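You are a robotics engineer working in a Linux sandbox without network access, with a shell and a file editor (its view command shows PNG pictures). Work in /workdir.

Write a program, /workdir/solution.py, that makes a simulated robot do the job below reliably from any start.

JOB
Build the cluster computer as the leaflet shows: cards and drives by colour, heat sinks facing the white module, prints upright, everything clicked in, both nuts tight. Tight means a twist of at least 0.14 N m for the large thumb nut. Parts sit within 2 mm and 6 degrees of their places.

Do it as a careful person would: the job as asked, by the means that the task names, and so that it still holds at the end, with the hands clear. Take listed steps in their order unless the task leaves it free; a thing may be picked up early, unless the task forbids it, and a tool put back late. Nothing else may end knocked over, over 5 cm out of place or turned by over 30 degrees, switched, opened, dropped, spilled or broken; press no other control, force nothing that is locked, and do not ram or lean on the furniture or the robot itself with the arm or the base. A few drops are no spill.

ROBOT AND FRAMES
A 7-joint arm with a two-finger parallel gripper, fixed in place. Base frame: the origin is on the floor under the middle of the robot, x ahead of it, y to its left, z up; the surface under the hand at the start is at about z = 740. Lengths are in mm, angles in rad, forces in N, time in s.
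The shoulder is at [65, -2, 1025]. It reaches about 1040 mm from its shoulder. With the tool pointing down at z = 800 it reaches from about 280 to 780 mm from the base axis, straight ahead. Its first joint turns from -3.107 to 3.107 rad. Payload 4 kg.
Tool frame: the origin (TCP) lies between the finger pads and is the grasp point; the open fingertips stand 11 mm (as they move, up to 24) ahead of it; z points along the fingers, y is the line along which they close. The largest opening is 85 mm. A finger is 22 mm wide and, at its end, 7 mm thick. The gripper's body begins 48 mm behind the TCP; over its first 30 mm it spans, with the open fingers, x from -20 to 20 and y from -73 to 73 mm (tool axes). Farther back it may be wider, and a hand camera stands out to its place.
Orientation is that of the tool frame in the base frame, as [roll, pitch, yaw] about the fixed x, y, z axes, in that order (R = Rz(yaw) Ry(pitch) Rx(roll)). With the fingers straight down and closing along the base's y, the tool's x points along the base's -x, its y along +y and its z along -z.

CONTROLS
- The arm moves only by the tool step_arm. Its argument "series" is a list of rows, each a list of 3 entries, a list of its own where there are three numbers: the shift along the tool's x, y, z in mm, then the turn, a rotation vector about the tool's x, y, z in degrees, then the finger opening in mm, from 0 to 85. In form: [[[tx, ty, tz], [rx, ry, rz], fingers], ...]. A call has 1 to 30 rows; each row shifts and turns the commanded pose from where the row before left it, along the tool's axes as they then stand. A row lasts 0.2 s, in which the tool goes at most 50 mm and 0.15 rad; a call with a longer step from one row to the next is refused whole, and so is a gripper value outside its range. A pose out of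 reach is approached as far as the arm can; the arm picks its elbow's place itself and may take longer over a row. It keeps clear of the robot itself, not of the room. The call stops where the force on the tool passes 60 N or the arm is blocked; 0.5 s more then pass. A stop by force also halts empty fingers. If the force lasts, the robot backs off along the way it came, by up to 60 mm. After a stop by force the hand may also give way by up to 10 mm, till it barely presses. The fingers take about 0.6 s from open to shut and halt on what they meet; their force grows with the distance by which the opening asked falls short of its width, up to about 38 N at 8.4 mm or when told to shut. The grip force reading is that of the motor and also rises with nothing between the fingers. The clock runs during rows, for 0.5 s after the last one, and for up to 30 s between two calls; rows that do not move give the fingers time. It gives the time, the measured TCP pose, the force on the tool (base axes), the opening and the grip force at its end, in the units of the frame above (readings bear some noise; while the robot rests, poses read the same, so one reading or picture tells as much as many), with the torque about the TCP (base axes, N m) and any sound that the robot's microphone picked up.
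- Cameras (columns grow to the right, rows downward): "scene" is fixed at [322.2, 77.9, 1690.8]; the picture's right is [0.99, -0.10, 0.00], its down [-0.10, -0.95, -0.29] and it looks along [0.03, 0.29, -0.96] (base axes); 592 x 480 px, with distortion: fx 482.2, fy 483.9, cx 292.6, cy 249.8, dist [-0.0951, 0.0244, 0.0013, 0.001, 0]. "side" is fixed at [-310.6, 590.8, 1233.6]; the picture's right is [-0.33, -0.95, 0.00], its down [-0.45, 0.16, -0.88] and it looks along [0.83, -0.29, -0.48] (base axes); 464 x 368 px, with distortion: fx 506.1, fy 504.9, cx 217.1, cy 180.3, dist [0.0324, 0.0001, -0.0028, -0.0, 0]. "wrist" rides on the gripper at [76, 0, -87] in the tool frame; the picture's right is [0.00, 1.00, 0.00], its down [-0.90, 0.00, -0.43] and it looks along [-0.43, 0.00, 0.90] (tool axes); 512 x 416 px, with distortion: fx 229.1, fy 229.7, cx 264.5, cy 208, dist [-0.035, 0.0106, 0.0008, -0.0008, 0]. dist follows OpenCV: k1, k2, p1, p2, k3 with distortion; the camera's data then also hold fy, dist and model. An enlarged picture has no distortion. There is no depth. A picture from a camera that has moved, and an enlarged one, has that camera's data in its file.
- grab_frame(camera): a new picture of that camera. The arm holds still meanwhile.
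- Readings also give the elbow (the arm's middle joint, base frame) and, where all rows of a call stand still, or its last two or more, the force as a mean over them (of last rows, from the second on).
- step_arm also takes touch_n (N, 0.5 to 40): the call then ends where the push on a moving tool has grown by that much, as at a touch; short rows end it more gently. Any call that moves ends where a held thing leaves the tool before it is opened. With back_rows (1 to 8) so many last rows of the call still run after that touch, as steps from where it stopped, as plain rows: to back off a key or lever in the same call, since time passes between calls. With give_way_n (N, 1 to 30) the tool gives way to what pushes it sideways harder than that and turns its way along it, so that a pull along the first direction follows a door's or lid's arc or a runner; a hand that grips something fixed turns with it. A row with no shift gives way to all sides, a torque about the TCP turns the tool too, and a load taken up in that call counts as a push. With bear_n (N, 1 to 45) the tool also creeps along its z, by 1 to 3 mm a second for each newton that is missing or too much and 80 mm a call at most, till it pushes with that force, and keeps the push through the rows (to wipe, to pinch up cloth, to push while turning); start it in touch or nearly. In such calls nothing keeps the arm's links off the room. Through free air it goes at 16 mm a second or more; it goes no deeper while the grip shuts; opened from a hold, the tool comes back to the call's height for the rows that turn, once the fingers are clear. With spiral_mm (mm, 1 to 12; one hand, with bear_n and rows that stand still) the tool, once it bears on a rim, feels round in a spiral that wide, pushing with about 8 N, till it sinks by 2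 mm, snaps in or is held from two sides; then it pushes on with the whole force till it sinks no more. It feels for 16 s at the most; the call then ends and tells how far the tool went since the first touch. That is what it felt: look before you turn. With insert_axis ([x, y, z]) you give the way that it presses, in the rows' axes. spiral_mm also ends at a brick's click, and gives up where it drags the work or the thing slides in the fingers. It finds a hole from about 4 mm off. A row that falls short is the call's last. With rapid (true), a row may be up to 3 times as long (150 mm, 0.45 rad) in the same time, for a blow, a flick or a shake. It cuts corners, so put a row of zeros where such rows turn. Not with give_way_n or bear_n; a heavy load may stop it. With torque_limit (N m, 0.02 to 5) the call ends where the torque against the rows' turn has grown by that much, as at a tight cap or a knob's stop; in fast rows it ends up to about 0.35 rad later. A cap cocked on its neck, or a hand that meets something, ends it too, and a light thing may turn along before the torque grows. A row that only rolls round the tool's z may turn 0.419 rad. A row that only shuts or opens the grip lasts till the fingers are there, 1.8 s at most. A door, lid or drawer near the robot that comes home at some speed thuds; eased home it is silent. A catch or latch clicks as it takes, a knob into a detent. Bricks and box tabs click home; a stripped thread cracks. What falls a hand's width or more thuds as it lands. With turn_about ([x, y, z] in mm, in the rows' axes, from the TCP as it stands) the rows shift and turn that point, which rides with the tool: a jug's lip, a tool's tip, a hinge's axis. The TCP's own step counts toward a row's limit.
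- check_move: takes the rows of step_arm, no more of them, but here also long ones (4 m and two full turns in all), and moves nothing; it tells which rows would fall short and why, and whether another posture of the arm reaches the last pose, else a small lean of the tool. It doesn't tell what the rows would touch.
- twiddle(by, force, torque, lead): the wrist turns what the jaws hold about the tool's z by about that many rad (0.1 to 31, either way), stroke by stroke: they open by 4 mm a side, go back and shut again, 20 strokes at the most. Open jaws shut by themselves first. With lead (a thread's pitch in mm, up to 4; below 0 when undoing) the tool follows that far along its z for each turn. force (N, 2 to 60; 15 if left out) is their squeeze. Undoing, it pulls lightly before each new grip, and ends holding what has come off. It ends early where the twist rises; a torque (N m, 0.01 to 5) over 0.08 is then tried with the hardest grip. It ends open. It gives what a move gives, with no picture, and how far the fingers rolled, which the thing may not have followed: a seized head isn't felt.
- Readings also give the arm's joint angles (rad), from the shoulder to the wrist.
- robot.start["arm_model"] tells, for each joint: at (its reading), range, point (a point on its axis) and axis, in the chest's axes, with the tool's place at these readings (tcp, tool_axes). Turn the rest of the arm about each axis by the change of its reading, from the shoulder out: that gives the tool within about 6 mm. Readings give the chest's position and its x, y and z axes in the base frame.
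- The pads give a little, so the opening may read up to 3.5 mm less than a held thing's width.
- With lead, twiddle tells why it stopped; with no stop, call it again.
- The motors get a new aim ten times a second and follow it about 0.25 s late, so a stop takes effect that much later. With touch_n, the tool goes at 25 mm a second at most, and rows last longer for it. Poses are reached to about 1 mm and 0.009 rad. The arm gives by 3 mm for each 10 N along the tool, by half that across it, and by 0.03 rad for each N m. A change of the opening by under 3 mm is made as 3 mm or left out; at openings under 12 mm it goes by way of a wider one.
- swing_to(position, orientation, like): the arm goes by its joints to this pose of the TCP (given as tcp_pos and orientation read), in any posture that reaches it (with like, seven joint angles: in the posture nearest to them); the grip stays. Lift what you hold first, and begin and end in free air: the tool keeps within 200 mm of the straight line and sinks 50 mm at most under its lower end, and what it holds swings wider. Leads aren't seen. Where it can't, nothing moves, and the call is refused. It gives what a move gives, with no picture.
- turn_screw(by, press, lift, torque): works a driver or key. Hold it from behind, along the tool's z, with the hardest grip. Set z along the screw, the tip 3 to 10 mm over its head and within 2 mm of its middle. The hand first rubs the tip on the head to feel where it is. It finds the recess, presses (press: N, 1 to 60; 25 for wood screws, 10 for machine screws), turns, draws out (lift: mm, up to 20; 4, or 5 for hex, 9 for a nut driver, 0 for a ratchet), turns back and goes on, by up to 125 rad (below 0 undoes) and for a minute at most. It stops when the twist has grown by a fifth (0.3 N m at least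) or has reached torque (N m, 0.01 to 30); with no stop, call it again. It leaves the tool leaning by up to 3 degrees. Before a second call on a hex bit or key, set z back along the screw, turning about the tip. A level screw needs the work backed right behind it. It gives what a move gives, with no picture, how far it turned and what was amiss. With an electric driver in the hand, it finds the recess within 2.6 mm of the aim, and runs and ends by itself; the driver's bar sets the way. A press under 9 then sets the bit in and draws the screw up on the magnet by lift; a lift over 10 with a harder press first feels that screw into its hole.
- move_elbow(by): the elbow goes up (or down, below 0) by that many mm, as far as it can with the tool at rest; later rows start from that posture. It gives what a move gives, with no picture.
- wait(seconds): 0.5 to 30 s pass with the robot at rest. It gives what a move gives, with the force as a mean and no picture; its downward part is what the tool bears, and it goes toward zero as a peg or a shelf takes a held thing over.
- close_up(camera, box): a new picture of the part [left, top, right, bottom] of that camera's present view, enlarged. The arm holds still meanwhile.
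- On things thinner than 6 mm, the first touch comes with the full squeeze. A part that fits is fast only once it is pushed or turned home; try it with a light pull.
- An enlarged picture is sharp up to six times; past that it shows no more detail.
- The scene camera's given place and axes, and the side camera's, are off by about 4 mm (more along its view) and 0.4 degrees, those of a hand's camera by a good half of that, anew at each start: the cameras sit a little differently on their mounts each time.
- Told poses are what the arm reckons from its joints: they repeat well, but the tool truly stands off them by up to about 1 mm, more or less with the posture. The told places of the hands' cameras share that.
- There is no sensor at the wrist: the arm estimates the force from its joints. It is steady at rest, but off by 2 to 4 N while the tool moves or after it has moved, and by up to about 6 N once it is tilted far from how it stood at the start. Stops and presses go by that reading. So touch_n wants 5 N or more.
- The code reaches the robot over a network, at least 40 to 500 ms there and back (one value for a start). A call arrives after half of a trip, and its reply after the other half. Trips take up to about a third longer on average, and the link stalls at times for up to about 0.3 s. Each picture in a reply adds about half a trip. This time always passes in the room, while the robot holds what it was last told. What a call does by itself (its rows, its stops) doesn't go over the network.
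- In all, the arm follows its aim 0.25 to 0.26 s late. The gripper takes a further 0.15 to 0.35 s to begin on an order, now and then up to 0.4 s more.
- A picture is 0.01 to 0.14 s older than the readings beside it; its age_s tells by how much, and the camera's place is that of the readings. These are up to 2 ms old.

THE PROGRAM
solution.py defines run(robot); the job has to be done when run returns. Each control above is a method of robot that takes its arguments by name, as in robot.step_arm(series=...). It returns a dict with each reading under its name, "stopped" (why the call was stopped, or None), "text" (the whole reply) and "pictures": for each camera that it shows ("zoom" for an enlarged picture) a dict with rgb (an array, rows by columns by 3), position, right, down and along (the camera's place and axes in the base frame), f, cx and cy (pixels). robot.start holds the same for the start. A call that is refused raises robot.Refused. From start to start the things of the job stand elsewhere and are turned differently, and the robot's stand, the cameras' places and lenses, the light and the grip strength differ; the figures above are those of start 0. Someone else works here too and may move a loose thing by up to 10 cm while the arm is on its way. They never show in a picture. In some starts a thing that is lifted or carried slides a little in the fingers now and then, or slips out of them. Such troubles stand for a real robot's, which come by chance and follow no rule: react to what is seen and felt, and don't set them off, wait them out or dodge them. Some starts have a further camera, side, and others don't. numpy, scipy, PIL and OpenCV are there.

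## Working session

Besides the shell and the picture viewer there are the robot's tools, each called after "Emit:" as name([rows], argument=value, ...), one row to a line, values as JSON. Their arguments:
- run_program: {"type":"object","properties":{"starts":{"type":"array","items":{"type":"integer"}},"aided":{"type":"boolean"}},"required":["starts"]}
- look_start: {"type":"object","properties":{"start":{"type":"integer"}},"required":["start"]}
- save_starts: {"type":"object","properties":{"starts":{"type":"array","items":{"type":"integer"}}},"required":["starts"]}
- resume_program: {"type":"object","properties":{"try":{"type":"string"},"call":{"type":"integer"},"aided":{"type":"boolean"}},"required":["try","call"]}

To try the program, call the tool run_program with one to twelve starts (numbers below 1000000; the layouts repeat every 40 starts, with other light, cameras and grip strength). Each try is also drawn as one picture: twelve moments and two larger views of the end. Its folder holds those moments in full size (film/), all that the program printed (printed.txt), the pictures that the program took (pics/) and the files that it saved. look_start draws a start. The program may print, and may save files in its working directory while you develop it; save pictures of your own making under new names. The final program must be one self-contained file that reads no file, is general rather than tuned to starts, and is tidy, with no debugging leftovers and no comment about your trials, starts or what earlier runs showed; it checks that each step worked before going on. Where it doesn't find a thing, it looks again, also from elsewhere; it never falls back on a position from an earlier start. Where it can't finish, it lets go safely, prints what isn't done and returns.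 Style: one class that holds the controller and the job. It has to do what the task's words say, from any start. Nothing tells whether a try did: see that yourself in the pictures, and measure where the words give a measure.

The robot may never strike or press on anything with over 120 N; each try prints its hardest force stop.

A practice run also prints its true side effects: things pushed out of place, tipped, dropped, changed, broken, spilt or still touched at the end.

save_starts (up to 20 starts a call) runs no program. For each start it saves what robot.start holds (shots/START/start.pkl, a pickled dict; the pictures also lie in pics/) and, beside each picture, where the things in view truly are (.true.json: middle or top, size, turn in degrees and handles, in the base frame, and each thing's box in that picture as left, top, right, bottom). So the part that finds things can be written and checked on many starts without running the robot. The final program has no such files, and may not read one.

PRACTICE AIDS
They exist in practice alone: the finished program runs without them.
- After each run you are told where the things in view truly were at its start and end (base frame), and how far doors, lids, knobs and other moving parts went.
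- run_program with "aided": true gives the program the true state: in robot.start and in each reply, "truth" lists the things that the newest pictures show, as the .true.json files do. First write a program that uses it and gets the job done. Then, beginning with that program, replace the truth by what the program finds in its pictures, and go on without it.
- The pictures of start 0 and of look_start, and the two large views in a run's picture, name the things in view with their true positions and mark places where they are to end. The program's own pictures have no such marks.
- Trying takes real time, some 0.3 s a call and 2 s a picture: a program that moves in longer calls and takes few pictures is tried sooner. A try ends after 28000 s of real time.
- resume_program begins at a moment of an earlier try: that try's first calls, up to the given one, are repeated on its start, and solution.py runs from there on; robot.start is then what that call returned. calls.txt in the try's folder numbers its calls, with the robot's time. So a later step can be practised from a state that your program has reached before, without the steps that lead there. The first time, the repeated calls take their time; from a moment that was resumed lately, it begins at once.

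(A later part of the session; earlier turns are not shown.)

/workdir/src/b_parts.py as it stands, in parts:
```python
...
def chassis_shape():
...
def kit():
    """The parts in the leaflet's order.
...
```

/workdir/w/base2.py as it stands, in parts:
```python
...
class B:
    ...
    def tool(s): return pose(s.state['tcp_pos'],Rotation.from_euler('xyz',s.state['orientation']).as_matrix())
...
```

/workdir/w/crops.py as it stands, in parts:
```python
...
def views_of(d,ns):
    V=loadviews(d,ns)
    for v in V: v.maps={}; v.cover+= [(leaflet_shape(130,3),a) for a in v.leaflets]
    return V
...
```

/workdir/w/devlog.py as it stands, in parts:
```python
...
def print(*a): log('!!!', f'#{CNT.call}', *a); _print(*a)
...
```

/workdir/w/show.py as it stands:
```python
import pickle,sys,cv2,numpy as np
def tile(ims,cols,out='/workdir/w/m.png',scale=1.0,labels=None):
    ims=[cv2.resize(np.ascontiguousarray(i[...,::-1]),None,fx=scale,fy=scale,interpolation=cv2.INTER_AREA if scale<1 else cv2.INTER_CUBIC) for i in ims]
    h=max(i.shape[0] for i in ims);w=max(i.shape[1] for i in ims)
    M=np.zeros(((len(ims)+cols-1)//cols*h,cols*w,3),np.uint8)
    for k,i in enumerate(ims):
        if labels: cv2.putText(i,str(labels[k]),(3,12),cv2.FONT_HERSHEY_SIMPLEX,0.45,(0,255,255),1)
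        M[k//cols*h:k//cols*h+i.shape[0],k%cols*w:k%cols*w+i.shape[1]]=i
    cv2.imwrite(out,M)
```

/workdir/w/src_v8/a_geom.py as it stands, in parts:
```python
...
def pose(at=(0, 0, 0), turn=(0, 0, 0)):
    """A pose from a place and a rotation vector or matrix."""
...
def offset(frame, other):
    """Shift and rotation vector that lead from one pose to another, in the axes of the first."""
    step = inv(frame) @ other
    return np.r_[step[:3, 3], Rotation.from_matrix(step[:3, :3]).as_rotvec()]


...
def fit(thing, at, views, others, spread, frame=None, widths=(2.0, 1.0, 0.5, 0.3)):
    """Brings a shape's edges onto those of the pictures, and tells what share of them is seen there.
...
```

```bash
cd /workdir && sed -n 400,790p src/d_job.py
```

```text
        others = self.surroundings(apart_from=part)
        choices = [at @ pose(turn=2 * np.pi * turn / part.turns * Z) for turn in range(part.turns)]
        choices.sort(key=lambda choice: abs(posture(choice @ tool)[5] - posture(self.tool)[5]))
        best = (np.inf, None)
        for rank, choice in enumerate(choices):
            if best[0] > 0.05 * rank:
                cost = 0.05 * rank + self.strain(choice @ tool, gap, others, lift)
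                best = min(best, (cost, choice), key=lambda pair: pair[0])
        return best

    def strain_at_seat(self, part, tool, width):
        return self.best_pose(part, self.chassis @ part.seat, tool, width + 6, part.entry + 10)[0]

    def plan(self, part):
        """Chooses the hold that suits both where a part is and its seat, or else the first step of a detour."""
        best, least, self.stage = None, np.inf, None
        for hold in sorted(part.holds, key=lambda hold: hold.cost):
            if hold.cost < least and part.at[2, 2] > 0.8:
                cost, source = self.best_pose(part, part.at, hold.grip, hold.gap, 30)
                if hold.cost + cost < least:
                    cost += self.strain_at_seat(part, hold.tool, hold.width)
                    if hold.cost + cost < least:
                        best, least = (hold, source), hold.cost + cost
        if best:
            self.hold, part.at = best
        elif not (part.upset and self.plan_detour(part)):
            part.at, part.hint, part.upset = None, part.at[:3, 3], True
            raise Trouble('the hand has no room to take it')

    def plan_detour(self, part):
        """Finds the easiest chain of grips and of stages on the mat that leads to a part's seat; tells if there is one."""
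        others = self.surroundings(apart_from=part)
        if self.ground is None:
            self.ground = ground_map(self.look_about(), self.chassis[:3, 3], others)
        final = [hold for hold in part.holds if not hold.rolled]
        ways, finish = [], []
        for number, hold in enumerate(final + part.spare):
            if distance(apply(inv(hold.tool), part.shape.skin), hand_shape(hold.width + 1).solids) > 0.2:
                ways.append(hold)
                finish.append(self.strain_at_seat(part, hold.tool, hold.width) if number < len(final) else np.inf)
        stages = [resting(part, pose(spot, (bearing(spot) + yaw) * Z) @ pose(-part.shape.middle), up, self.table - 0.5)
                  for spot in self.ground.spots for up in part.ups for yaw in np.arange(8) * np.pi / 4]
        steps = np.array([[hold.cost + self.strain_on_mat(stage @ hold.tool, hold.gap, others if cost < np.inf else ())
                           for hold, cost in zip(ways, finish)] for stage in stages]).reshape(-1, len(ways))
        steps += np.array([crowding(self.ground, apply(stage, part.shape.skin[::4])) / 100 for stage in stages])[:, None]
        worth = finish
        for _ in range(4):
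            onward = steps + (steps + worth).min(1, keepdims=True) + REGRIP
            worth = np.minimum(finish, onward.min(0, initial=np.inf))
        least = np.inf
        for k, (spare, risk) in product(np.argsort(worth), ((10, 0.0), (5, 1.0))):
            hold, gap = ways[k], ways[k].width + spare
            tool, cost = part.at @ hold.grip, hold.cost + risk + worth[k]
            if cost + self.strain(tool, gap, (), 30) < least:
                cost += self.strain_on_mat(tool, gap, others)
                stage = None if worth[k] == finish[k] else stages[onward[:, k].argmin()]
                if cost < least and (stage is None or self.strain(stage @ hold.tool, gap, others, 30) < np.inf):
                    least, self.hold, self.stage, hold.gap = cost, hold, stage, gap
        return least < np.inf

    # ------------------------------------------------------------ taking a part

    def confirm(self, part, between_fingers=False):
        """Checks in a close picture that a loose part is still where it was seen, and refines its pose.

        Tells whether it has changed only a little. Between the fingers, too little shows to judge its colours.
        """
        spread = 2.0 if between_fingers else 4.0
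        view = self.look(bounds(part.shape, part.at, 2 * spread))
        found = settle(part, part.at, [view], self.surroundings(apart_from=part), spread)
        if found.support < 0.4 or not between_fingers and (found.support < 0.53 or found.match < 0.15):
            part.decoys.append(apply(part.at, part.key.centre))
            part.at, part.hint = None, part.at[:3, 3]
            raise Trouble('it is not where it was seen')
        if not part.upset and found.at[2, 3] < self.table - 2.5:
            part.hint, part.upset = part.at[:3, 3], True
            raise Trouble('it no longer stands as it did')
        step, part.at = offset(part.at, found.at), found.at
        return norm(step[:3]) < 2 * spread and norm(step[3:]) < 0.2

    def take(self, part):
        """Picks a part up."""
        self.clicked = False
        if abs(self.state['joint angles'][2]) > 0.8:
            self.move(self.aloft(self.tool, 60))
            self.swing(self.tool)
        if part.at is not None and part.hint is not None:
            found = self.examine(part, part.at)
            part.at, part.hint = (found.at, None) if found else (None, part.hint)
        if part.at is None:
            self.hunt(part)
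        for _ in range(3):
            self.plan(part)
            self.gap = self.hold.gap
            self.travel(drawn_in(backed(part.at @ self.hold.grip, 55)))
            if self.confirm(part):
                break
        if not part.upset:
            self.move(backed(part.at @ self.hold.grip, 30))
        if not self.nudge(part.at @ self.hold.grip, touch_n=LIGHT_TOUCH):
            if self.tool[2, 3] - (part.at @ self.hold.grip)[2, 3] > 1.5:
                self.snags.append(part.at @ self.hold.grip)
                raise Trouble('the fingers met something beside it')
        if not self.confirm(part, between_fingers=True):
            raise Trouble('it does not lie as it seemed to')
        if norm(offset(self.tool, part.at @ self.hold.grip)[:3]) > 1.8:
            self.nudge(part.at @ self.hold.grip, touch_n=LIGHT_TOUCH)
        step = offset(self.hold.grip, inv(part.at) @ self.tool) * (1, 0, 1, 0, 1, 0)
        self.set_gap(0.0)
        if not -4 < self.state['finger_gap'] - self.hold.width < 2.5:
            raise Trouble('the fingers did not close on it squarely')
        self.held, self.in_hand = part, inv(moved(self.hold.tool, step))
        self.gripped = self.in_hand
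        way_out = part.at[:3, 2] if part.at[2, 2] > 0.8 and part.kind != 'backplane' else Z
        if not self.move(pose((part.stand + 15) * way_out) @ self.tool, stride=10):
            raise Trouble('it would not come up')

    def check_heat_sink(self):
        """Makes sure which way round the held card is."""
        part = self.held
        self.move(self.aloft(self.tool))
        view = self.look(bounds(part.shape, self.tool @ self.in_hand, 8))
        if fin_evidence(self.feel(view, ()).at, view) < 0:
            half_turn = pose(turn=np.pi * Z)
            part.at, self.in_hand, self.gripped = part.at @ half_turn, self.in_hand @ half_turn, self.gripped @ half_turn

    def feel(self, view, others):
        """Measures how the held part sits between the fingers, where it may have slid."""
        def fitted(start, spread, widths):
            return fit(self.held.shape, start, [view], others, spread, frame, widths)

        frame, start = view.tool @ pose(15 * Z), view.tool @ self.gripped
        found = fitted(start, (1.0, 0.7, 1.0, 0.01, 0.02, 0.01), (1.0, 0.5, 0.3))
        slid = max((fitted(frame @ pose(down * Z, pitch * Y) @ inv(frame) @ start, (4, 0.7, 4, 0.04, 0.1, 0.01),
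                           (3.0, 1.5, 0.7, 0.3)) for down in (0, 6) for pitch in (0, -0.2, 0.2)),
                   key=lambda other: other.support)
        if slid.support > max(found.support + 0.07, 0.4):
            found, self.gripped = slid, inv(view.tool) @ slid.at
        self.in_hand = inv(view.tool) @ found.at
        return found

    def let_go(self):
        """Opens the fingers and draws them back."""
        self.held = None
        self.set_gap(self.hold.width + 6)
        self.draw_back(45)

    def set_down(self, at):
        """Lowers the held part to a pose in which it rests, until it touches, and leaves it there."""
        part = self.held
        self.travel(drawn_in(raised(at @ inv(self.in_hand), part.stand + 25)))
        self.feel(self.look(bounds(part.shape, self.tool @ self.in_hand, 8)), ())
        if self.nudge(raised(at @ inv(self.in_hand), part.stand + 5), touch_n=LIGHT_TOUCH):
            self.move(raised(self.tool, -part.stand - 15), touch_n=LIGHT_TOUCH, stride=3)
        part.at, self.stage = self.tool @ self.in_hand, None
        part.hint, part.upset = part.at[:3, 3], True
        self.hold.cost += 0.3
        self.let_go()

    # ------------------------------------------------------------ building a part in

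    def sight(self, seat, reach=1.0):
        """Measures the held part and its seat in one picture; gives the tool pose that has the part seated."""
        part, assembly = self.held, self.assembly()
        around = apply(self.chassis @ seat, 25 * reach * np.array([X, Y, -X, -Y]))
        view = self.look(np.vstack([around] + [bounds(part.shape, at, 3) for at in (self.tool @ self.in_hand, self.chassis @ seat)]))
        held = self.feel(view, [(assembly, self.chassis)])
        found = fit(assembly, self.chassis, [view], [(part.shape, held.at)],
                    (reach, reach, 0.3, 0.002, 0.002, 0.005 * reach), self.chassis @ seat, (reach, reach / 2, 0.5, 0.3))
        if found.support < 0.36 and reach > 1:
            centre = self.chassis[:3, 3]
            if not self.spot_chassis(self.peer(centre, posture(self.tool)[5], 380), centre, 180):
                raise Trouble('the chassis is not where it was')
            raise Trouble('the chassis has been moved')
        self.place_chassis((found.at + self.chassis) / 2)
        return found.at @ seat @ inv(self.in_hand)

    def short_of(self, seated):
        """How far the held part is from its seat: sideways, and in height."""
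        step = (self.tool @ self.in_hand - seated @ self.in_hand)[:3, 3]
        return norm(step[:2]), step[2]

    def bring(self, part):
        """Carries the held part to the chassis and lines it up just over its seat; gives that seat."""
        for _ in range(2):
            cost, goal = self.best_pose(part, raised(self.chassis @ part.seat, 2), inv(self.in_hand),
                                        self.hold.width + 4, part.entry + 3)
            if cost == np.inf:
                self.set_down(part.at)
                raise Trouble('it has slid too far in the fingers')
            seat, before = inv(self.chassis) @ raised(goal, -2), self.in_hand
            self.travel(self.aloft(raised(goal, part.entry + 8) @ inv(self.in_hand)))
            seated = self.sight(seat, 2.0)
            if norm(offset(before, self.in_hand) / (3, 3, 3, 0.05, 0.05, 0.05)) < 1:
                break
        self.move(raised(seated, max(self.short_of(seated)[1] - 25, part.entry + 10)))
        for _ in range(4):
            if not self.nudge(raised(seated, part.entry + 3), stride=15, touch_n=LIGHT_TOUCH):
                self.draw_back(8)
            seated = self.sight(seat)
            if self.short_of(seated)[0] < 0.6:
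                break
        return seat

    def push(self, force):
        """Pushes straight down up to a force."""
        self.move(raised(self.tool, -0.3 * force - 10), stride=2, touch_n=force)

    def feel_in(self, force):
        """Feels round for the opening under the held part, then pushes."""
        self.move(pause=5, bear_n=force, spiral_mm=3.0, insert_axis=(self.tool[:3, :3].T @ -Z).tolist())

    def insert(self, part):
        """Sets the held part into its seat, as far as the grip can push it, and lets go."""
        if part.kind == 'card':
            self.check_heat_sink()
        seat = self.bring(part)
        self.clicked = False
        self.move(raised(self.tool, -part.entry - 12), touch_n=LIGHT_TOUCH, stride=5)
        short = self.short_of(self.sight(seat))[1]
        if short > part.snug and not self.clicked:
            self.feel_in(10)
            short = self.short_of(self.sight(seat))[1]
        allowed = part.snug
        if part.snap and short < part.snug:
            grip = self.in_hand
            self.push(part.snap)
            if not self.clicked:
                short = self.short_of(self.sight(seat))[1]
                if short > 3 and norm((self.in_hand - grip)[:3, 3]) < 2.5:
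                    self.feel_in(part.snap)
                    short, allowed = self.short_of(self.sight(seat))[1], 4.0
        if short > allowed and not self.clicked:
            raise Trouble('it would not go into its seat')
        part.seated, part.at = True, self.chassis @ part.seat if self.clicked else self.tool @ self.in_hand
        self.let_go()

    def check_seat(self, part):
        """Looks whether a part that was lost over its seat has dropped into it."""
        seat, place, self.dropped = self.chassis @ part.seat, self.dropped, None
        if place is not None and norm((place - seat[:3, 3])[:2]) < 50:
            self.travel(self.viewpoint(apply(seat, part.shape.middle), np.clip(posture(self.tool)[5], -2, 2), 220, 0.35))
            view, others = self.look(bounds(part.shape, seat, 12)), self.surroundings()
            found = max((fit(part.shape, raised(seat, height), [view], others, (0.7, 0.7, 2, 0.02, 0.02, 0.02))
                         for height in (0, part.snug - 1.5)), key=lambda found: found.support)
            if found.support > 0.53 and colour_match(part.shape, found.at, [view], others) > 0.25:
                part.seated, part.at, part.hint = True, found.at, None

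    def height_in_seat(self, part):
        """Checks that a part which was let go stands in its seat; tells how far over its end place."""
        view = self.look(bounds(part.shape, part.at, 8))
        found = fit(part.shape, part.at, [view], self.surroundings(apart_from=part), (0.7, 0.7, 2, 0.02, 0.02, 0.02),
                    widths=(2.0, 1.0, 0.5, 0.3))
        if found.support < 0.3:
            self.dropped = part.at[:3, 3]
            part.seated, part.at, part.hint, part.upset = False, None, self.dropped, True
            raise Trouble('it did not stay in its seat')
        return found.at[2, 3] - (self.chassis @ part.seat)[2, 3]

    def press_home(self, part):
        """Presses with shut fingers on a part that stands in its seat."""
        top = pointing_down((SLOTS['green'] * (part.kind == 'backplane'), 0, part.shape.corners[:, 2].max() + finger_reach(0)), 0)
        tool = min((self.chassis @ part.seat @ top @ pose(turn=turn * Z) for turn in (0, np.pi)),
                   key=lambda tool: abs(posture(tool)[5] - posture(self.tool)[5]) + 10 * (not in_reach(tool)))
        self.gap = 0.0
        self.travel(raised(tool, 30))
        self.move(raised(tool, -6), touch_n=LIGHT_TOUCH, stride=5)
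        for force in (30, 40):
            if not self.clicked:
                self.push(force)
        self.draw_back(15)
        part.at = self.chassis @ part.seat
        self.gap = self.hold.width + 6
        self.draw_back(25)

    def tighten(self, part):
        """Runs a nut down its rod in rolls that keep within the wrist's turn, until it resists twice in a row."""
        rod, resisted = (self.chassis @ part.seat)[:3, 3], 0
        for _ in range(24):
            self.gap = 28.0
            tool = pointing_down(np.r_[rod[:2], part.at[2, 3] + 2.5 + finger_reach(20)], bearing(rod) + 2.0)
            if norm(self.tool[:3, 3] - tool[:3, 3]) > 10:
                self.travel(raised(tool, 20))
            roll = posture(self.tool)[5] - posture(tool)[5]
            self.follow([self.tool @ pose(turn=share * roll * Z) for share in np.linspace(0, 1, 2 + int(abs(roll) / 0.4))])
            if not self.move(tool, touch_n=LIGHT_TOUCH):
                raise Trouble('the fingers met something beside it')
            self.note(self.robot.twiddle(by=4.0, lead=NUT_PITCH, torque=NUT_TWIST))
            part.at = raised(part.at, -NUT_PITCH * self.state['fingers rolled'] / (2 * np.pi))
            part.at[2, 3] = max(part.at[2, 3], rod[2])
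            stopped = self.state['stopped'] or ''
            if stopped and 'twist' not in stopped:
                raise Trouble(stopped)
            resisted = resisted + 1 if stopped else 0
            if resisted == 2:
                self.draw_back(45)
                return
        raise Trouble('it would not come tight')

    def secure(self, part):
        """Does what a part in its seat still needs, and checks the outcome."""
        self.height_in_seat(part)
        if part.kind == 'nut':
            self.tighten(part)
        elif part.snap and not self.clicked:
            self.press_home(part)
        else:
            return
        height = self.height_in_seat(part)
        if part.kind == 'nut' and height > 3:
            part.at = raised(self.chassis @ part.seat, height)
            raise Trouble('it stands too high')
        if part.snap and not self.clicked:
            part.seated, part.at, part.upset = False, raised(self.chassis @ part.seat, height), True
            part.hint = part.at[:3, 3]
            raise Trouble('it did not click in')

    # ------------------------------------------------------------ the job

    def build_in(self, part):
        """Takes one part to its place; after a mishap it clears the hand and goes on from how things stand."""
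        self.ground, self.snags, mishaps = None, [], []
        for _ in range(20):
            try:
                self.check_seat(part)
                if not part.seated:
                    if not self.held:
                        self.take(part)
                    if self.stage is not None:
                        self.set_down(self.stage)
                        continue
                    self.insert(part)
                self.secure(part)
                part.done, part.at = True, self.chassis @ part.seat
                return
            except Trouble as trouble:
                print(f'{part.name}: {trouble}')
                mishaps.append(str(trouble))
                self.recover(part, len(mishaps) % 3 == 0)
                if mishaps.count(mishaps[-1]) > (2 if 'nowhere' in mishaps[-1] else 5):
                    break
        raise Trouble(f'the {part.name} could not be built in')

    def recover(self, part, start_over):
        """Takes the hand out of harm's way; to start over, it puts its load back and will try another hold."""
        try:
            if not self.held and self.hold:
                self.set_gap(max(self.gap, self.hold.width + 6))
            self.draw_back(part.entry + 10 if self.held else 45)
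            if self.hold and start_over and not part.seated:
                self.hold.cost += 2
                part.upset, part.decoys = True, []
                if self.held:
                    self.set_down(part.at)
                elif part.at is not None:
                    part.at, part.hint = None, part.at[:3, 3]
        except Trouble as trouble:
            print(f'{part.name}: {trouble}')

    def build(self):
        try:
            self.find_chassis()
            self.calibrate()
            self.survey()
            for part in self.parts:
                self.inspect_hint(part)
            for part in self.parts:
                self.build_in(part)
        except Trouble as trouble:
            print(f'Stopping: {trouble}.')
        self.retire()
        missing = [part.name for part in self.parts if not part.done]
        print(f'Not built in: {", ".join(missing)}.' if missing else 'The cluster computer is built.')

    def retire(self):
        """Leaves the hand empty and high over the work."""
        try:
            if self.held:
                self.set_down(self.held.at)
            self.move(self.aloft(self.tool, 80))
        except Trouble as trouble:
            print(f'While clearing the hand: {trouble}.')


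def run(robot):
    Builder(robot).build()
```

```bash
cd /workdir && sed -n 366,408p src/a_geom.py; cat w/devlog.py w/quick.py w/drop2.py w/mix.py w/mk.sh w/ed.py
```

```text
    keep = keep[~hidden(place[keep], eye, thing.solids, own=True)]
    return place[keep], np.cross(first[keep], second[keep]), weight[keep], keep


def edge_search(thing, at, view, others, reach):
    """For each visible edge sample, the steps of colour found across it within reach (mm)."""
    place, along, weight, number = edges_in_view(thing, at, view, others)
    if len(place) < 4:
        return None
    points = apply(at, place)
    pixel = project(view, points)
    run = unit(project(view, apply(at, place + 0.1 * along)) - pixel)
    across = np.c_[-run[:, 1], run[:, 0]]
    scale = view.f / apply(inv(view.camera), points)[:, 2]
    span = int(min(reach * np.median(scale), 60)) + 4
    steps = np.arange(-span, span + 1.0)
    grid = pixel[:, None] + steps[None, :, None] * across[:, None]
    profile = sum(sample(view.image, grid + shift * run[:, None]) for shift in (-1.5, 0, 1.5)) / 3
    slope = norm(profile[:, 2:] - profile[:, :-2])
    left, middle, right = slope[:, :-2], slope[:, 1:-1], slope[:, 2:]
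    peak = (middle > left) & (middle >= right)
    where = steps[2:-2] + 0.5 * (left - right) / np.minimum(left - 2 * middle + right, -1e-9)
    contrast = middle / (profile[:, 2:-2].mean(2) + 25)
    strength = peak * np.clip((contrast - 0.015) / 0.08, 0, 1) * np.sqrt(middle / slope.max(1, keepdims=True).clip(1e-6))
    return SimpleNamespace(view=view, place=place, pixel=pixel, across=across, scale=scale, weight=weight,
                           where=where * peak, strength=strength, number=number)


def edge_errors(found, at, width):
    """Each sample's distance (mm) to the step that it most likely belongs to, and the trust in that."""
    shift = ((project(found.view, apply(at, found.place)) - found.pixel) * found.across).sum(1)
    error = (found.where - shift[:, None]) / found.scale[:, None]
    width = np.maximum(width, 0.8 / found.scale)[:, None]
    likely = found.strength * np.exp(-0.5 * (error / width) ** 2)
    total = likely.sum(1)
    return (likely * error).sum(1) / (total + 1e-9), found.weight * total / (total + 0.15)


def edge_slopes(found, at, frame):
    """How each sample moves across its edge (mm) with a small shift and turn in the axes of a frame."""
    local = apply(inv(found.view.camera) @ at, found.place)
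    push = np.c_[found.across, -(found.across * local[:, :2]).sum(1) / local[:, 2]]
    push = push @ (inv(found.view.camera) @ frame)[:3, :3]


# ===== development only
import time, pickle, os, traceback, sys
np.set_printoptions(suppress=True, precision=2, linewidth=220)
START = int(os.getcwd().split('start')[-1]) if 'start' in os.getcwd() else 0
LOG = open('log.txt', 'w'); T0 = time.time(); CNT = SimpleNamespace(call=0, pic=0, fit=0); _print = print
def log(*a): _print(*a, file=LOG, flush=True)
def print(*a): log('!!!', f'#{CNT.call}', *a); _print(*a)
def deg(v): return np.round(np.asarray(v) * [1, 1, 1, 57.3, 57.3, 57.3], 2)
def pp(f): return np.r_[f[:3, 3], np.degrees([heading(f), np.arccos(min(1, abs(f[2, 2])))])].round(1)
def pq(part, f): return f'{apply(f, part.shape.middle).round(0)} up {f[2, :3].round(2)}'
def extra(st):
    known = ('clock', 'tcp_pos', 'orientation', 'force', 'wrist_torque', 'finger_gap', 'grasp_force', 'joint', 'elbow', 'chest', 'mean force', 'stops so far')
    return ' | '.join(l for l in st['text'].split('\n') if not l.startswith(known))
class Spy:
    def __init__(s, r): s.r = r; s.start = r.start; s.Refused = r.Refused
    def __getattr__(s, n):
        def f(**k):
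            CNT.call += 1; out = getattr(s.r, n)(**k)
            if n == 'close_up' and out.get('truth'):
                for t in out['truth']['things'] if isinstance(out['truth'], dict) else out['truth']: TRUTH[t['name'], tuple(t['centre'])] = (CNT.call, t)
            if n not in ('close_up', 'grab_frame', 'step_arm'): log(f'  #{CNT.call}', n, {a: np.round(b, 2).tolist() for a, b in k.items() if a != 'series'}, out.get('tcp_pos'), 'F', out.get('force'), 'T', out.get('wrist_torque'), out.get('finger_gap'), f"t={out.get('clock')}", extra(out))
            elif n == 'step_arm' and extra(out): log(f'  #{CNT.call} says', extra(out).replace('the force on the tool changed by as much as was asked; the commanded pose now lies on the row\'s line, as far along as the tool got', 'touch'))
            elif 'heard' in out['text']: log(f'  #{CNT.call} says', out['text'])
            return out
        return f
_fit = fit
def overlay(v, items, others=()):
    im = np.clip(v.rgb * 1.25, 0, 255).astype(np.uint8)
    for th, at, col in items:
        pl = edges_in_view(th, at, v, others)[0]
        for p in project(v, apply(at, pl)): cv2.circle(im, (int(p[0] * 16), int(p[1] * 16)), 13, col, -1, cv2.LINE_AA, 4)
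    return im
def mark(v, thing, at, others=()):
    if not hasattr(v, 'n'): return
    base = getattr(v, 'drawn', None); im = overlay(v, [(thing, at, (255, 0, 255) if base is None else (0, 255, 255))], others)
    if base is not None: im = np.where((im != np.clip(v.rgb * 1.25, 0, 255).astype(np.uint8)).any(2)[..., None], im, base)
    v.drawn = im; os.makedirs('ov', exist_ok=True); cv2.imwrite(f'ov/{v.n:03d}.jpg', im[..., ::-1])
FITS = []
def fit(thing, at, views, others, spread, frame=None, *a, **k):
    r = _fit(thing, at, views, others, spread, frame, *a, **k)
    who = sys._getframe(1).f_code.co_name
    if who == 'fitted': FITS.append(r)
    elif who not in ('settle', 'leaflet'):
        log(f'    fit[{who}] pic{getattr(views[-1], "n", "?")} step', deg(r.step), f'sup {r.support:.2f} n {r.seen:.0f} at', pp(r.at)); mark(views[-1], thing, r.at, others)
    return r
_settle = settle
def settle(part, at, views, others, *a):
    r = _settle(part, at, views, others, *a)
    if sys._getframe(1).f_code.co_name == 'confirm':
        log(f'    confirm pic{views[-1].n} step', deg(offset(at, r.at)), f'sup {r.support:.2f} match {r.match:.2f} n {r.seen:.0f} at', pp(r.at)); mark(views[-1], part.shape, r.at, others)
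    return r
_search = search
def search(part, *a):
    r = _search(part, *a); seen = []
    if sys._getframe(1).f_code.co_name == 'search_fallen': return r
    for f in r:
        if all(norm((f.at - g.at)[:3, 3]) > 8 for g in seen): seen.append(f)
    log('    search', part.name, ' | '.join(f'{f.score:.2f} ({f.support:.2f}/{f.match:.2f}) {pp(f.at)[[0, 1, 3]].round()}' for f in seen[:3])); return r
_fallen = search_fallen
FALLEN = []
def search_fallen(part, views, centre, radius, others, starts=()):
    t0 = time.process_time(); r = _fallen(part, views, centre, radius, others, starts); seen = []
    for f in r:
        if all(norm(apply(f.at, part.shape.corners) - apply(g.at, part.shape.corners)).max() > (8 if starts else 60) for g in seen): seen.append(f)
    log(f'    fallen pics {views[0].n}-{views[-1].n} {time.process_time() - t0:.0f}s', ' | '.join(f'{f.score:.2f} ({f.support:.2f}/{f.match:.2f}) {pq(part, f.at)}' for f in seen[:3]), 'TRUE', true_of(part, centre))
    FALLEN.append(dict(name=part.name, views=[v.n for v in views], centre=centre, radius=radius, starts=list(starts), best=r[0].at if r else None, true=true_of(part, centre), parts=[p.at if p is not part else None for p in ME[0].parts])); pickle.dump(FALLEN, open('fallen.pkl', 'wb'))
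    if r and starts:
        for v in views: mark(v, part.shape, r[0].at, others)
    return r
TRUTH = {}; ME = []
def true_of(part, centre):
    T = [t for k, (n, t) in TRUTH.items() if t['name'].split()[-1] == part.kind and (' ' not in part.name or t['name'].split()[0] == part.name.split()[0]) and CNT.call - n < 12]
    return [(t['centre'], t['tilt'], t['yaw']) for t in sorted(T, key=lambda t: norm(np.array(t['centre']) - centre))]
_fins = fin_evidence
def fin_evidence(at, view):
    r = _fins(at, view)
    if sys._getframe(1).f_code.co_name == 'check_heat_sink': log(f'    fins pic{view.n} {r:.3f}', 'FLIPPED' if r < 0 else '')
    return r
KEEP = ('at', 'hint', 'decoys', 'seated', 'done', 'upset')
class Dev(Builder):
    def __init__(s, robot, state=None):
        spy = Spy(robot); ME.append(s)
        if state: spy.start = {**robot.start, 'pictures': pickle.load(open('/workdir/shots/0/start.pkl', 'rb'))['pictures']}
        Builder.__init__(s, spy)
        if state: s.restore(f'/workdir/runs/{state}.pkl'); s.note(robot.start)
    def follow(s, poses, **k):
        goal = poses[-1]; ok = None
        try: ok = Builder.follow(s, poses, **k)
        finally: log(f'  #{CNT.call} move', pp(goal), 'miss', deg(offset(goal, s.tool)), {a: b for a, b in k.items() if a != 'insert_axis'} or '', 'F', s.state['force'], 'gap', s.state['finger_gap'], f"t={s.state['clock']}", '' if ok else 'STOP')
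        return ok
    def enlarge(s, *a, **k):
        v = Builder.enlarge(s, *a, **k); CNT.pic += 1; v.n = CNT.call
        os.makedirs('views', exist_ok=True)
        pickle.dump(dict(n=v.n, camera=v.camera, told=v.told, f=v.f, centre=v.centre, rgb=v.rgb, tool=v.tool, gap=s.state['finger_gap'], chassis=s.chassis, in_hand=s.in_hand, gripped=s.gripped, mat=s.mat, leaflets=[l[1] for l in s.leaflets], held=s.held and s.held.name, parts=[(p.name, p.at, p.done) for p in s.parts]), open(f'views/{v.n:03d}.pkl', 'wb'))
        return v
    def save(s, tag):
        d = {k: v for k, v in vars(s).items() if k not in ('robot', 'parts', 'held', 'state', 'chassis_shape', 'leaflets')}
        d['_parts'] = [{k: v for k, v in vars(p).items() if k in KEEP} for p in s.parts]; d['_leaflets'] = [l[1] for l in s.leaflets]
        d['_held'] = None if s.held is None else [p is s.held for p in s.parts].index(True)
        d['_call'] = CNT.call; pickle.dump(d, open(f'state_{tag}.pkl', 'wb')); log(f'== saved {tag} at call {CNT.call} t={s.state["clock"]} real {time.time() - T0:.0f} cpu {time.process_time():.0f} joints', s.state['joint angles'])
    def restore(s, f):
        d = pickle.load(open(f, 'rb'))
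        for p, q in zip(s.parts, d.pop('_parts')): vars(p).update(q)
        CNT.call = d.pop('_call'); h = d.pop('_held'); s.held = None if h is None else s.parts[h]; s.leaflets = [(leaflet_shape(130, 3), at) for at in d.pop('_leaflets')]
        vars(s).update(d); s.state = s.robot.start
    def build_in(s, part):
        k = [p is part for p in s.parts].index(True); s.save(str(k)); log('=====', k, part.name); Builder.build_in(s, part)
    def recover(s, part, *a):
        s.save(f'c{CNT.call}'); Builder.recover(s, part, *a)
    def carry_on(s, last=99):
        try:
            for k, part in enumerate(s.parts):
                if not part.done and k <= last: s.build_in(part)
        except Trouble as trouble: print(f'Stopping: {trouble}.')
        s.retire()
    def orbit(s, heights=(260, 290, 260, 290)):
        centre = apply(s.chassis, (0, 10, 20)); V = []
        for twist, h in zip((-2.0, -0.7, 0.7, 2.0), heights):
            s.travel(s.viewpoint(centre, twist, h)); V.append(s.look(bounds(s.assembly(), s.chassis, 3))); log('orbit', V[-1].n)
        ch = _fit(s.chassis_shape, s.chassis, V, [(p.shape, p.at) for p in s.parts if p.done], (2, 2, 1, .002, .002, .01)).at
        for p in s.parts:
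            if p.done:
                r = _fit(p.shape, ch @ p.seat, V, s.surroundings(apart_from=p), (2, 2, 3, .03, .03, .03 if p.turns < 3 else 1e-4)); log('   END', p.name, deg(r.step), f'sup {r.support:.2f} n {r.seen:.0f}')
    def feel(s, view, others):
        FITS.clear(); g = s.gripped; r = Builder.feel(s, view, others)
        log(f'    feel pic{view.n} sup {FITS[0].support:.2f} wide {max(f.support for f in FITS[1:]):.2f} n {r.seen:.0f} in hand', deg(offset(s.hold.tool, inv(s.in_hand))), 'SLID' if s.gripped is not g else ''); mark(view, s.held.shape, r.at, others); return r
    def sight(s, seat, *a):
        m = Builder.sight(s, seat, *a); log('    sight miss', deg(offset(m @ s.in_hand, s.tool @ s.in_hand))); return m
    def height_in_seat(s, part):
        h = Builder.height_in_seat(s, part); log(f'    height in seat {h:.1f} clicked {s.clicked}'); return h
    def plan(s, part):
        t0 = time.process_time(); Builder.plan(s, part); h = s.hold
        log('    plan', h.width, h.tool[:3, 3], f'cost {h.cost:.2f} gap {h.gap}', posture(part.at @ h.grip), f'{time.process_time() - t0:.1f}s', 'along', h.tool[:3, 2], 'STAGE ' + pq(part, s.stage) + f' lean {np.degrees(lean(s.stage @ h.tool)):.0f}' if s.stage is not None else '')
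    def calibrate(s):
        Builder.calibrate(s); log('calibrated', pp(s.chassis), deg(offset(np.eye(4), s.camera_error)), s.mat)
    def survey(s):
        log('survey'); Builder.survey(s); log('  leaflets', [pp(l[1]) for l in s.leaflets], 'unknown', [p.name for p in s.parts if p.at is None])
def guarded(f):
    try: f()
    except Exception: log(traceback.format_exc()); _print('EXC', traceback.format_exc().splitlines()[-1])
class Quick(Dev):
    def tighten(s, part):
        if START % 4 == 0 and part is s.parts[13]: return Dev.tighten(s, part)
        s.clicked = True
class Dropper(Quick):
    todo = ()
    def travel(s, goal):
        if s.held and not s.held.upset and [p is s.held for p in s.parts].index(True) in s.todo: s.drop(goal)
        Dev.travel(s, goal)
    def check_heat_sink(s):
        if not s.held.upset and [p is s.held for p in s.parts].index(True) in s.todo: s.drop(s.aloft(raised(s.chassis @ s.held.seat, 30) @ inv(s.in_hand)))
        Dev.check_heat_sink(s)
    def drop(s, goal):
        part = s.held; k = [p is part for p in s.parts].index(True); s.todo = [j for j in s.todo if j != k]
        rng = np.random.default_rng(START * 100 + k); way = [s.aloft(s.tool), s.aloft(goal)]
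        poses = [s.tool] + path(s.tool, way[0], 45) + path(way[0], way[1], 45)
        row = int(rng.choice([1, 2, 2, 3, 3, 4, 5])); poses = poses[:row + 6]; log('DROP', part.name, 'row', row)
        steps = [offset(a, b) for a, b in zip(poses, poses[1:])]
        rows = [[st[:3].round(3).tolist(), np.degrees(st[3:]).round(3).tolist(), 0.0 if i < row else s.hold.width + 14.0] for i, st in enumerate(steps)]
        s.held = None; s.gap = s.hold.width + 14.0; s.note(s.robot.step_arm(series=rows))
        part.at, part.hint, part.upset, part.decoys = None, poses[min(row + 1, len(poses) - 1)][:3, 3], True, []; s.dropped = part.hint
        raise Trouble('DROPPED')
    def some(s, only):
        s.find_chassis(); s.calibrate(); s.survey()
        for k in only: s.inspect_hint(s.parts[k])
        s.rest(only)
    def rest(s, only):
        for k in only:
            if s.parts[k].done or (k >= 15 and not s.parts[k - 9].done): continue
            try: s.build_in(s.parts[k])
            except Trouble as t:
                print('GAVE UP', t); s.retire()
        s.retire()
def run(robot):
    if START not in PLAN:
        b = Dev(robot); return guarded(b.build)
    b = Dropper(robot); only, b.todo = PLAN[START]; guarded(lambda: b.some(only))
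#!/bin/bash
cat /workdir/src/[a-d]_*.py /workdir/w/devlog.py - > /workdir/solution.py
A,B,C,D=['/workdir/src/'+x for x in ('a_geom.py','b_parts.py','c_find.py','d_job.py')]
def sub(f, old, new):
    s=open(f).read(); assert s.count(old)==1, (s.count(old), old[:70]); open(f,'w').write(s.replace(old,new))
def between(f, a, b, new):
    s=open(f).read(); i=s.index(a); j=s.index(b,i+1); open(f,'w').write(s[:i]+new+s[j:])
```

```bash
cd /workdir && cat w/fs.py | head -60; cat w/tq.py | head -50; grep -n "feel pic" runs/030_start1009/log.txt | head -20; ls runs | tail -15; df -h /workdir | tail -1
```

```text
from crops import *
import time
def cases(pattern='02[7-9]*|03*'):
    out=[]
    for d in sorted(x for p in pattern.split('|') for x in glob.glob('/workdir/runs/'+p)):
        try: F=pickle.load(open(d+'/fallen.pkl','rb'))
        except Exception: continue
        for e in F: e['run']=d.split('/')[-1]; out.append(e)
    return out
def setup(e):
    P=kit(); V=views_of(e['run'],e['views']); k=[i for i,p in enumerate(P) if p.name==e['name'] and e['parts'][i] is None][0]
    others=[(q.shape,at) for q,at in zip(P,e['parts']) if at is not None]+[(chassis_shape(),V[0].chassis)]
    return P[k],V,others
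# offline planner statistics
import os,sys,time
exec(open('/workdir/w/dev.py').read())
exec(compile(open('/workdir/src/d_job.py').read(),'d','exec'))
from crops import views_of
def builder(run,k):
    b=Builder.__new__(Builder); d=pickle.load(open(f'/workdir/runs/{run}/state_{k}.pkl','rb')); b.parts=kit(); b.chassis_shape=chassis_shape()
    for p,q in zip(b.parts,d.pop('_parts')): vars(p).update(q)
    b.leaflets=[(leaflet_shape(130,3),a) for a in d.pop('_leaflets')]; vars(b).update(d); b.held=None; b.snags=[]; b.stage=None
    return b
def ground(run,b):
    V=views_of(run,range(12,30))
    for v in V: v.cover+=b.leaflets
    return ground_map(V,b.chassis[:3,3],b.surroundings())
def chain(b,p):
    out=[]
    for _ in range(6):
        try: b.plan(p)
        except Trouble: return out+['NONE']
        h=b.hold; s=f'{h.width}@{np.degrees(lean(p.at@h.grip)):.0f}({b.strain_on_mat(p.at@h.grip,h.gap)-2*lean(p.at@h.grip):.1f})'
        if b.stage is None: return out+[s+f'>seat{np.degrees(np.arccos(-h.tool[2,2])):.0f}({b.strain_at_seat(p,h.tool,h.width):.1f})']
        out.append(s+f'>{np.degrees(lean(b.stage@h.tool)):.0f}'); p.at=raised(b.stage,0.5)
    return out+['LOOP']
if __name__=='__main__':
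  rng=np.random.default_rng(1)
  for run in sys.argv[2:]:
    for k in eval(sys.argv[1]):
        if not os.path.exists(f'/workdir/runs/{run}/state_{k}.pkl'): continue
        b=builder(run,k); p=b.parts[k]; home=p.at; p.at=None; b.ground=ground(run,b); p.pivots=False; p.upset=True
        if home is None: continue
        for _ in range(200):
            up=p.ups[rng.integers(len(p.ups))]; at=resting(p,pose(home[:3,3]+np.r_[rng.normal(0,35,2),0],rng.uniform(0,6.28)*Z),up,b.table)
            if clearance(p.shape,at,b.surroundings())>1 and crowding(b.ground,apply(at,p.shape.skin[::4]))<12*len(p.shape.skin[::4]): break
        p.at=at; t0=time.time(); print(run[-3:],k,p.name,np.round(up,1),*chain(b,p),f'{time.time()-t0:.0f}s',flush=True)
44:    feel pic38 sup 0.63 wide 0.63 n 384 in hand [-0.08  0.03 -0.62  0.25 -0.09  0.23] 
49:    feel pic41 sup 0.64 wide 0.65 n 390 in hand [-0.04 -0.02 -0.6   0.23 -0.27  0.19] 
53:    feel pic43 sup 0.64 wide 0.65 n 393 in hand [-0.09 -0.02 -0.6   0.26 -0.21  0.22] 
58:    feel pic45 sup 0.63 wide 0.64 n 359 in hand [ 0.02  0.01 -0.72  0.26 -0.21  0.24] 
79:    feel pic59 sup 0.47 wide 0.52 n 45 in hand [ 0.69  0.52 -0.25  0.04  0.29  0.17] 
86:    feel pic63 sup 0.44 wide 0.50 n 40 in hand [ 0.47 -0.18 -0.16 -0.02  0.42 -0.27] 
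91:    feel pic65 sup 0.42 wide 0.50 n 69 in hand [ 0.96  0.51 -9.54  0.39 -1.79 -0.16] SLID
96:    feel pic67 sup 0.47 wide 0.49 n 64 in hand [ 1.03  0.69 -9.31  0.43 -2.23 -0.32] 
103:    feel pic70 sup 0.47 wide 0.50 n 63 in hand [ 0.33  0.66 -9.09  0.19 -2.17  0.06] 
110:    feel pic74 sup 0.41 wide 0.54 n 52 in hand [ -1.44   0.51 -19.01  -0.87  10.11   0.21] SLID
116:    feel pic77 sup 0.47 wide 0.55 n 51 in hand [ -6.18   0.11 -19.81  -2.16  19.45   0.52] SLID
122:    feel pic80 sup 0.45 wide 0.58 n 56 in hand [ -9.29  -0.16 -16.8   -2.74  27.32   0.48] SLID
128:    feel pic83 sup 0.50 wide 0.62 n 63 in hand [-19.91  -1.31 -19.18  -2.74  38.43   0.2 ] SLID
133:    feel pic85 sup 0.62 wide 0.75 n 73 in hand [-21.36  -1.44 -14.44  -3.39  39.68   0.52] SLID
138:    feel pic87 sup 0.53 wide 0.77 n 74 in hand [-18.64  -1.2  -13.24  -2.7   33.01   0.46] SLID
145:    feel pic90 sup 0.76 wide 0.76 n 74 in hand [-18.71  -1.1  -13.23  -2.7   33.     0.39] 
150:    feel pic93 sup 0.78 wide 0.78 n 76 in hand [-18.52  -1.11 -13.16  -2.63  32.92   0.4 ] 
154:    feel pic95 sup 0.77 wide 0.78 n 75 in hand [-18.57  -1.11 -13.2   -2.66  32.92   0.39] 
159:    feel pic97 sup 0.78 wide 0.78 n 76 in hand [-18.61  -1.1  -13.26  -2.72  33.26   0.41] 
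177:    feel pic110 sup 0.78 wide 0.79 n 70 in hand [ 0.29 -0.13  0.48 -0.12  0.4   0.27] 
029_start415
029_start416
029_start417
030_start1002
030_start1009
030_start1020
030_start1021
030_start1026
030_start1030
030_start422
030_start424
030_start425
030_start426
030_start427
030_start429
/dev/vda        252G   19G   63G  23% /
```

```bash
cd /workdir && cat w/crops.py | head -40; cat w/tia.sh; cat w/rec.sh; cat w/brief.sh; cat w/ov.py
```

```text
from dev import *
def views_of(d,ns):
    V=loadviews(d,ns)
    for v in V: v.maps={}; v.cover+= [(leaflet_shape(130,3),a) for a in v.leaflets]
    return V
def crop(v,pt,r=40,size=200):
    p=project(v,np.asarray(pt,float)); s=v.f/apply(inv(v.camera),pt)[2]*r
    if not (0<p[0]<v.rgb.shape[1] and 0<p[1]<v.rgb.shape[0]): return None
    M=np.array([[2*s/size,0,p[0]-s],[0,2*s/size,p[1]-s]])
    return cv2.warpAffine(v.rgb,M,(size,size),flags=cv2.INTER_CUBIC|cv2.WARP_INVERSE_MAP)
if __name__=='__main__':
    d=sys.argv[1]; a,b=int(sys.argv[2]),int(sys.argv[3]); pt=[float(x) for x in sys.argv[4:7]]; r=float(sys.argv[7])
    V=views_of(d,range(a,b+1)); C=[(crop(v,pt,r,300),v.n) for v in V]; C=[c for c in C if c[0] is not None]
    tile([c[0] for c in C],4,labels=[c[1] for c in C]); print(V[0].rgb.shape,V[0].f)
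#!/bin/bash
cd /workdir; export OMP_NUM_THREADS=1 OPENBLAS_NUM_THREADS=1
L=("$@"); n=${#L[@]}; h=$(( (n+1)/2 ))
python w/ti.py "${L[@]:0:h}" > w/td1.txt 2>&1 &
python w/ti.py "${L[@]:h}" > w/td2.txt 2>&1; wait; cat w/td1.txt w/td2.txt
#!/bin/bash
# the recovery story of a log, short
grep -E "=====|!!!|DROP |fallen pics|STAGE|straighten|Error|FLIPPED|plan .*" "$1" | awk '/=====/{h=$0; on=0; next} /!!!|DROP/{if(!on){print h}; on=1} on{print}' | sed -E "s/ +/ /g; s/\. / /g; s/\.\]/]/g; s/\.0,/,/g;s/\.0\]/]/g; s/\.0\)/)/g; s/ \| .* TRUE/ TRUE/; s/\), \(.*//; s/fallen pics//; s/ [0-9.]+s / /; s/gap [0-9.]+ //" | cut -c1-${2:-200}
#!/bin/bash
# brief view of a log: parts, troubles, sounds, spirals, slides, end state
grep -E "=====|!!!|heard|spiral|SLID|FLIPPED|END|Error|unknown|height in|left the|slip" "$1" | sed -E "s/the commanded pose is now the measured one//; s/ +/ /g; s/move \[[^]]*\] miss \[[^]]*\]//" | cut -c1-${2:-170}
import sys,cv2,numpy as np,glob,pickle
from show import tile
# ov.py size cols run:n,n,n ...
size=int(sys.argv[1]); ims=[];L=[]
for a in sys.argv[3:]:
    d,ns=a.split(':')
    for n in ns.split(','):
        raw=n.endswith('r'); n=int(n.rstrip('r')); im=None if raw else cv2.imread(f'/workdir/runs/{d}/ov/{n:03d}.jpg')
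        im=np.clip(pickle.load(open(f'/workdir/runs/{d}/views/{n:03d}.pkl','rb'))['rgb']*1.25,0,255).astype(np.uint8) if im is None else im[...,::-1]
        s=size/max(im.shape[:2]); ims.append(cv2.resize(im,None,fx=s,fy=s,interpolation=cv2.INTER_AREA)); L.append(n)
tile(ims,int(sys.argv[2]),labels=L)
```

```bash
cd /workdir/w && cat > tw.py <<'EOF'
from crops import *
import time
run=sys.argv[1]; ns=eval(sys.argv[2])
P=kit()
def deg(v): return np.round(np.asarray(v) * [1, 1, 1, 57.3, 57.3, 57.3], 1)
V=views_of(run,ns); g0=V[0].gripped
for v in V:
    part=[p for p in P if p.name==v.held][0]
    others=[(chassis_shape(),v.chassis)]+[(p.shape,q[1]) for p,q in zip(P,v.parts) if q[2]]
    frame,start=v.tool@pose(15*Z),v.tool@g0
    t0=time.process_time()
    base=fit(part.shape,start,[v],others,(1,.7,1,.01,.02,.01),frame,(1,.5,.3))
    R=[]
    for side,down,pitch in product((0,-9,9),(0,8,16),np.arange(-1.2,1.25,0.15)):
        f=fit(part.shape,frame@pose((side,0,down),pitch*Y)@inv(frame)@start,[v],others,(4,.7,4,.04,.1,.01),frame,(3.0,1.5)); f.key=(side,down,round(pitch,2)); R.append(f)
    t1=time.process_time()
    R.sort(key=lambda f:-f.support)
    F=[fit(part.shape,f.at,[v],others,(4,.7,4,.04,.1,.01),frame,(1.5,.7,.3)) for f in R[:10]]
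    print(v.n,f'base {base.support:.2f} n {base.seen:.0f}  {t1-t0:.1f}s')
    for r,f in sorted(zip(R,F),key=lambda p:-p[1].support)[:3]: print('    ',r.key,f'{r.support:.2f} -> {f.support:.2f} n {f.seen:.0f}',deg(offset(frame,f.at@inv(start)@frame)))
EOF
OMP_NUM_THREADS=1 python tw.py 030_start1009 '[59,63,65,70,74,77,80]'; sed -n 70,82p ../runs/030_start1009/log.txt | cut -c1-220
```

```text
59 base 0.47 n 45  1.4s
     (0, 16, np.float64(-0.9)) 0.82 -> 0.67 n 85 [  1.7  -0.5  12.7   0.8 -54.5  -0. ]
     (9, 16, np.float64(1.2)) 0.82 -> 0.67 n 36 [ 9.2 -0.2 15.   1.  69.5  0.8]
     (0, 8, np.float64(1.05)) 0.82 -> 0.67 n 36 [ 0.2  0.   8.4  1.1 59.8  0.8]
63 base 0.44 n 40  1.3s
     (0, 8, np.float64(1.05)) 0.82 -> 0.73 n 43 [ 0.6  0.   8.1  1.9 59.7  1.4]
     (9, 8, np.float64(1.2)) 0.82 -> 0.71 n 42 [ 7.3 -0.  11.3  1.8 66.3  1.5]
     (9, 16, np.float64(1.2)) 0.82 -> 0.70 n 41 [ 9.5 -0.2 14.9  1.8 69.5  1.6]
65 base 0.42 n 38  1.3s
     (0, 8, np.float64(1.05)) 0.82 -> 0.72 n 42 [ 1.1 -0.1  7.6  1.9 59.9  1.3]
     (9, 16, np.float64(1.2)) 0.82 -> 0.71 n 41 [10.1 -0.3 14.6  1.8 69.8  1.5]
     (9, 8, np.float64(1.2)) 0.82 -> 0.70 n 41 [ 7.6 -0.1 11.4  1.8 66.6  1.4]
70 base 0.44 n 36  1.7s
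     (0, 16, np.float64(-0.75)) 0.82 -> 0.69 n 70 [  1.3  -1.   18.1   2.7 -38.5  -1. ]
     (9, 8, np.float64(1.05)) 0.82 -> 0.68 n 37 [ 4.9  0.  11.2  1.4 60.2  1.1]
     (9, 16, np.float64(0.9)) 0.82 -> 0.64 n 82 [ 9.2 -0.2 15.7  1.8 53.3  1.1]
74 base 0.47 n 39  1.4s
     (0, 0, np.float64(0.9)) 0.80 -> 0.72 n 42 [ 0.6  0.3 -0.3  2.  51.9  1.2]
     (0, 16, np.float64(-0.45)) 0.81 -> 0.71 n 73 [  1.1  -0.8  18.9   3.1 -31.2  -0.8]
     (9, 0, np.float64(-0.75)) 0.80 -> 0.70 n 58 [  7.9  -0.7   0.4   1.6 -41.7  -0.9]
77 base 0.50 n 52  1.3s
     (9, 0, np.float64(1.05)) 0.82 -> 0.70 n 38 [ 6.6  0.2  2.5  1.8 59.9  1.2]
     (9, 8, np.float64(1.05)) 0.82 -> 0.69 n 40 [ 8.5 -0.1  7.8  1.9 61.6  1.3]
     (9, 8, np.float64(1.2)) 0.81 -> 0.69 n 32 [ 8.6 -0.   9.2  1.6 67.7  1.3]
80 base 0.45 n 45  1.2s
     (9, 8, np.float64(1.05)) 0.81 -> 0.73 n 43 [ 8.7 -0.   8.1  1.8 60.7  1.3]
     (9, 16, np.float64(1.2)) 0.81 -> 0.72 n 42 [ 9.7 -0.3 15.   1.8 70.8  1.5]
     (0, 0, np.float64(0.9)) 0.81 -> 0.71 n 42 [-0.7  0.2  0.2  1.9 52.7  1.2]
  #50 move [306.2 751.7 840.7 148.5  16.5] miss [-0.65 -0.25  1.21  0.19 -0.31 -0.26]  F [0.2, -2.0, 0.8] gap 29.9 t=120.6 
    confirm pic51 step [-0.78 -0.54  0.24  0.03 -0.01  0.26] sup 0.76 match 0.97 n 136 at [302.4 778.4 740.6 148.7   0.5]
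  #52 move [311.  757.9 817.  148.7  16.5] miss [ 0.67  1.61 -2.02 -0.07  0.27  0.18]  F [0.7, -1.1, 1.3] gap 29.9 t=122.0 
  #53 move [315.4 765.2 788.2 148.6  16.5] miss [-0.13 -2.58  2.82  0.23 -0.07  0.04] {'touch_n': 8.0} F [0.9, -0.5, 0.3] gap 29.9 t=124.0 
    confirm pic54 step [ 0.19  0.09  0.29  0.04 -0.01 -0.02] sup 0.75 match 0.83 n 135 at [302.2 778.4 740.9 148.7   0.4]
  #55 move [315.2 765.2 788.5 148.6  16.3] miss [ 0.41  0.2  -0.37 -0.01 -0.01 -0.06] {'touch_n': 8.0} F [0.4, -0.7, -0.1] gap 29.9 t=125.5 
  #56 move [314.9 765.5 788.9 148.7  16.3] miss [-0.53  0.06  0.12 -0.   -0.03  0.11]  F [0.5, -0.3, 0.4] gap 12.0 t=126.8 
  #57 move [315.4 765.2 803.8 148.6  16.3] miss [-0.16 -0.05 -0.33  0.   -0.    0.  ]  F [0.0, 0.2, -0.8] gap 12.0 t=127.9 
  #58 move [375.6 527.6 908.6 136.3   0.2] miss [ 0.72 -0.65  0.73 -0.38 -0.22  0.21]  F [-0.2, -0.6, -0.1] gap 12.0 t=130.8 
    feel pic59 sup 0.47 wide 0.52 n 45 in hand [ 0.69  0.52 -0.25  0.04  0.29  0.17] 
    fit[sight] pic59 step [-0.54 -0.15 -0.23 -0.04  0.01 -0.06] sup 0.66 n 517 at [338.5 513.5 739.8 -43.8   0. ]
    sight miss [  0.78   0.76 109.95  -0.36   0.25   0.04]
  #60 move [376.2 527.8 882.6 136.1   0.3] miss [-0.19  0.84 -0.84  0.1   0.   -0.02]  F [0.7, -1.0, -0.7] gap 12.0 t=132.4 
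```

```bash
cd /workdir/w && python ov.py 420 3 030_start1009:59r,63r,65r,70r,74r,80r
```

```text
(no output)
```

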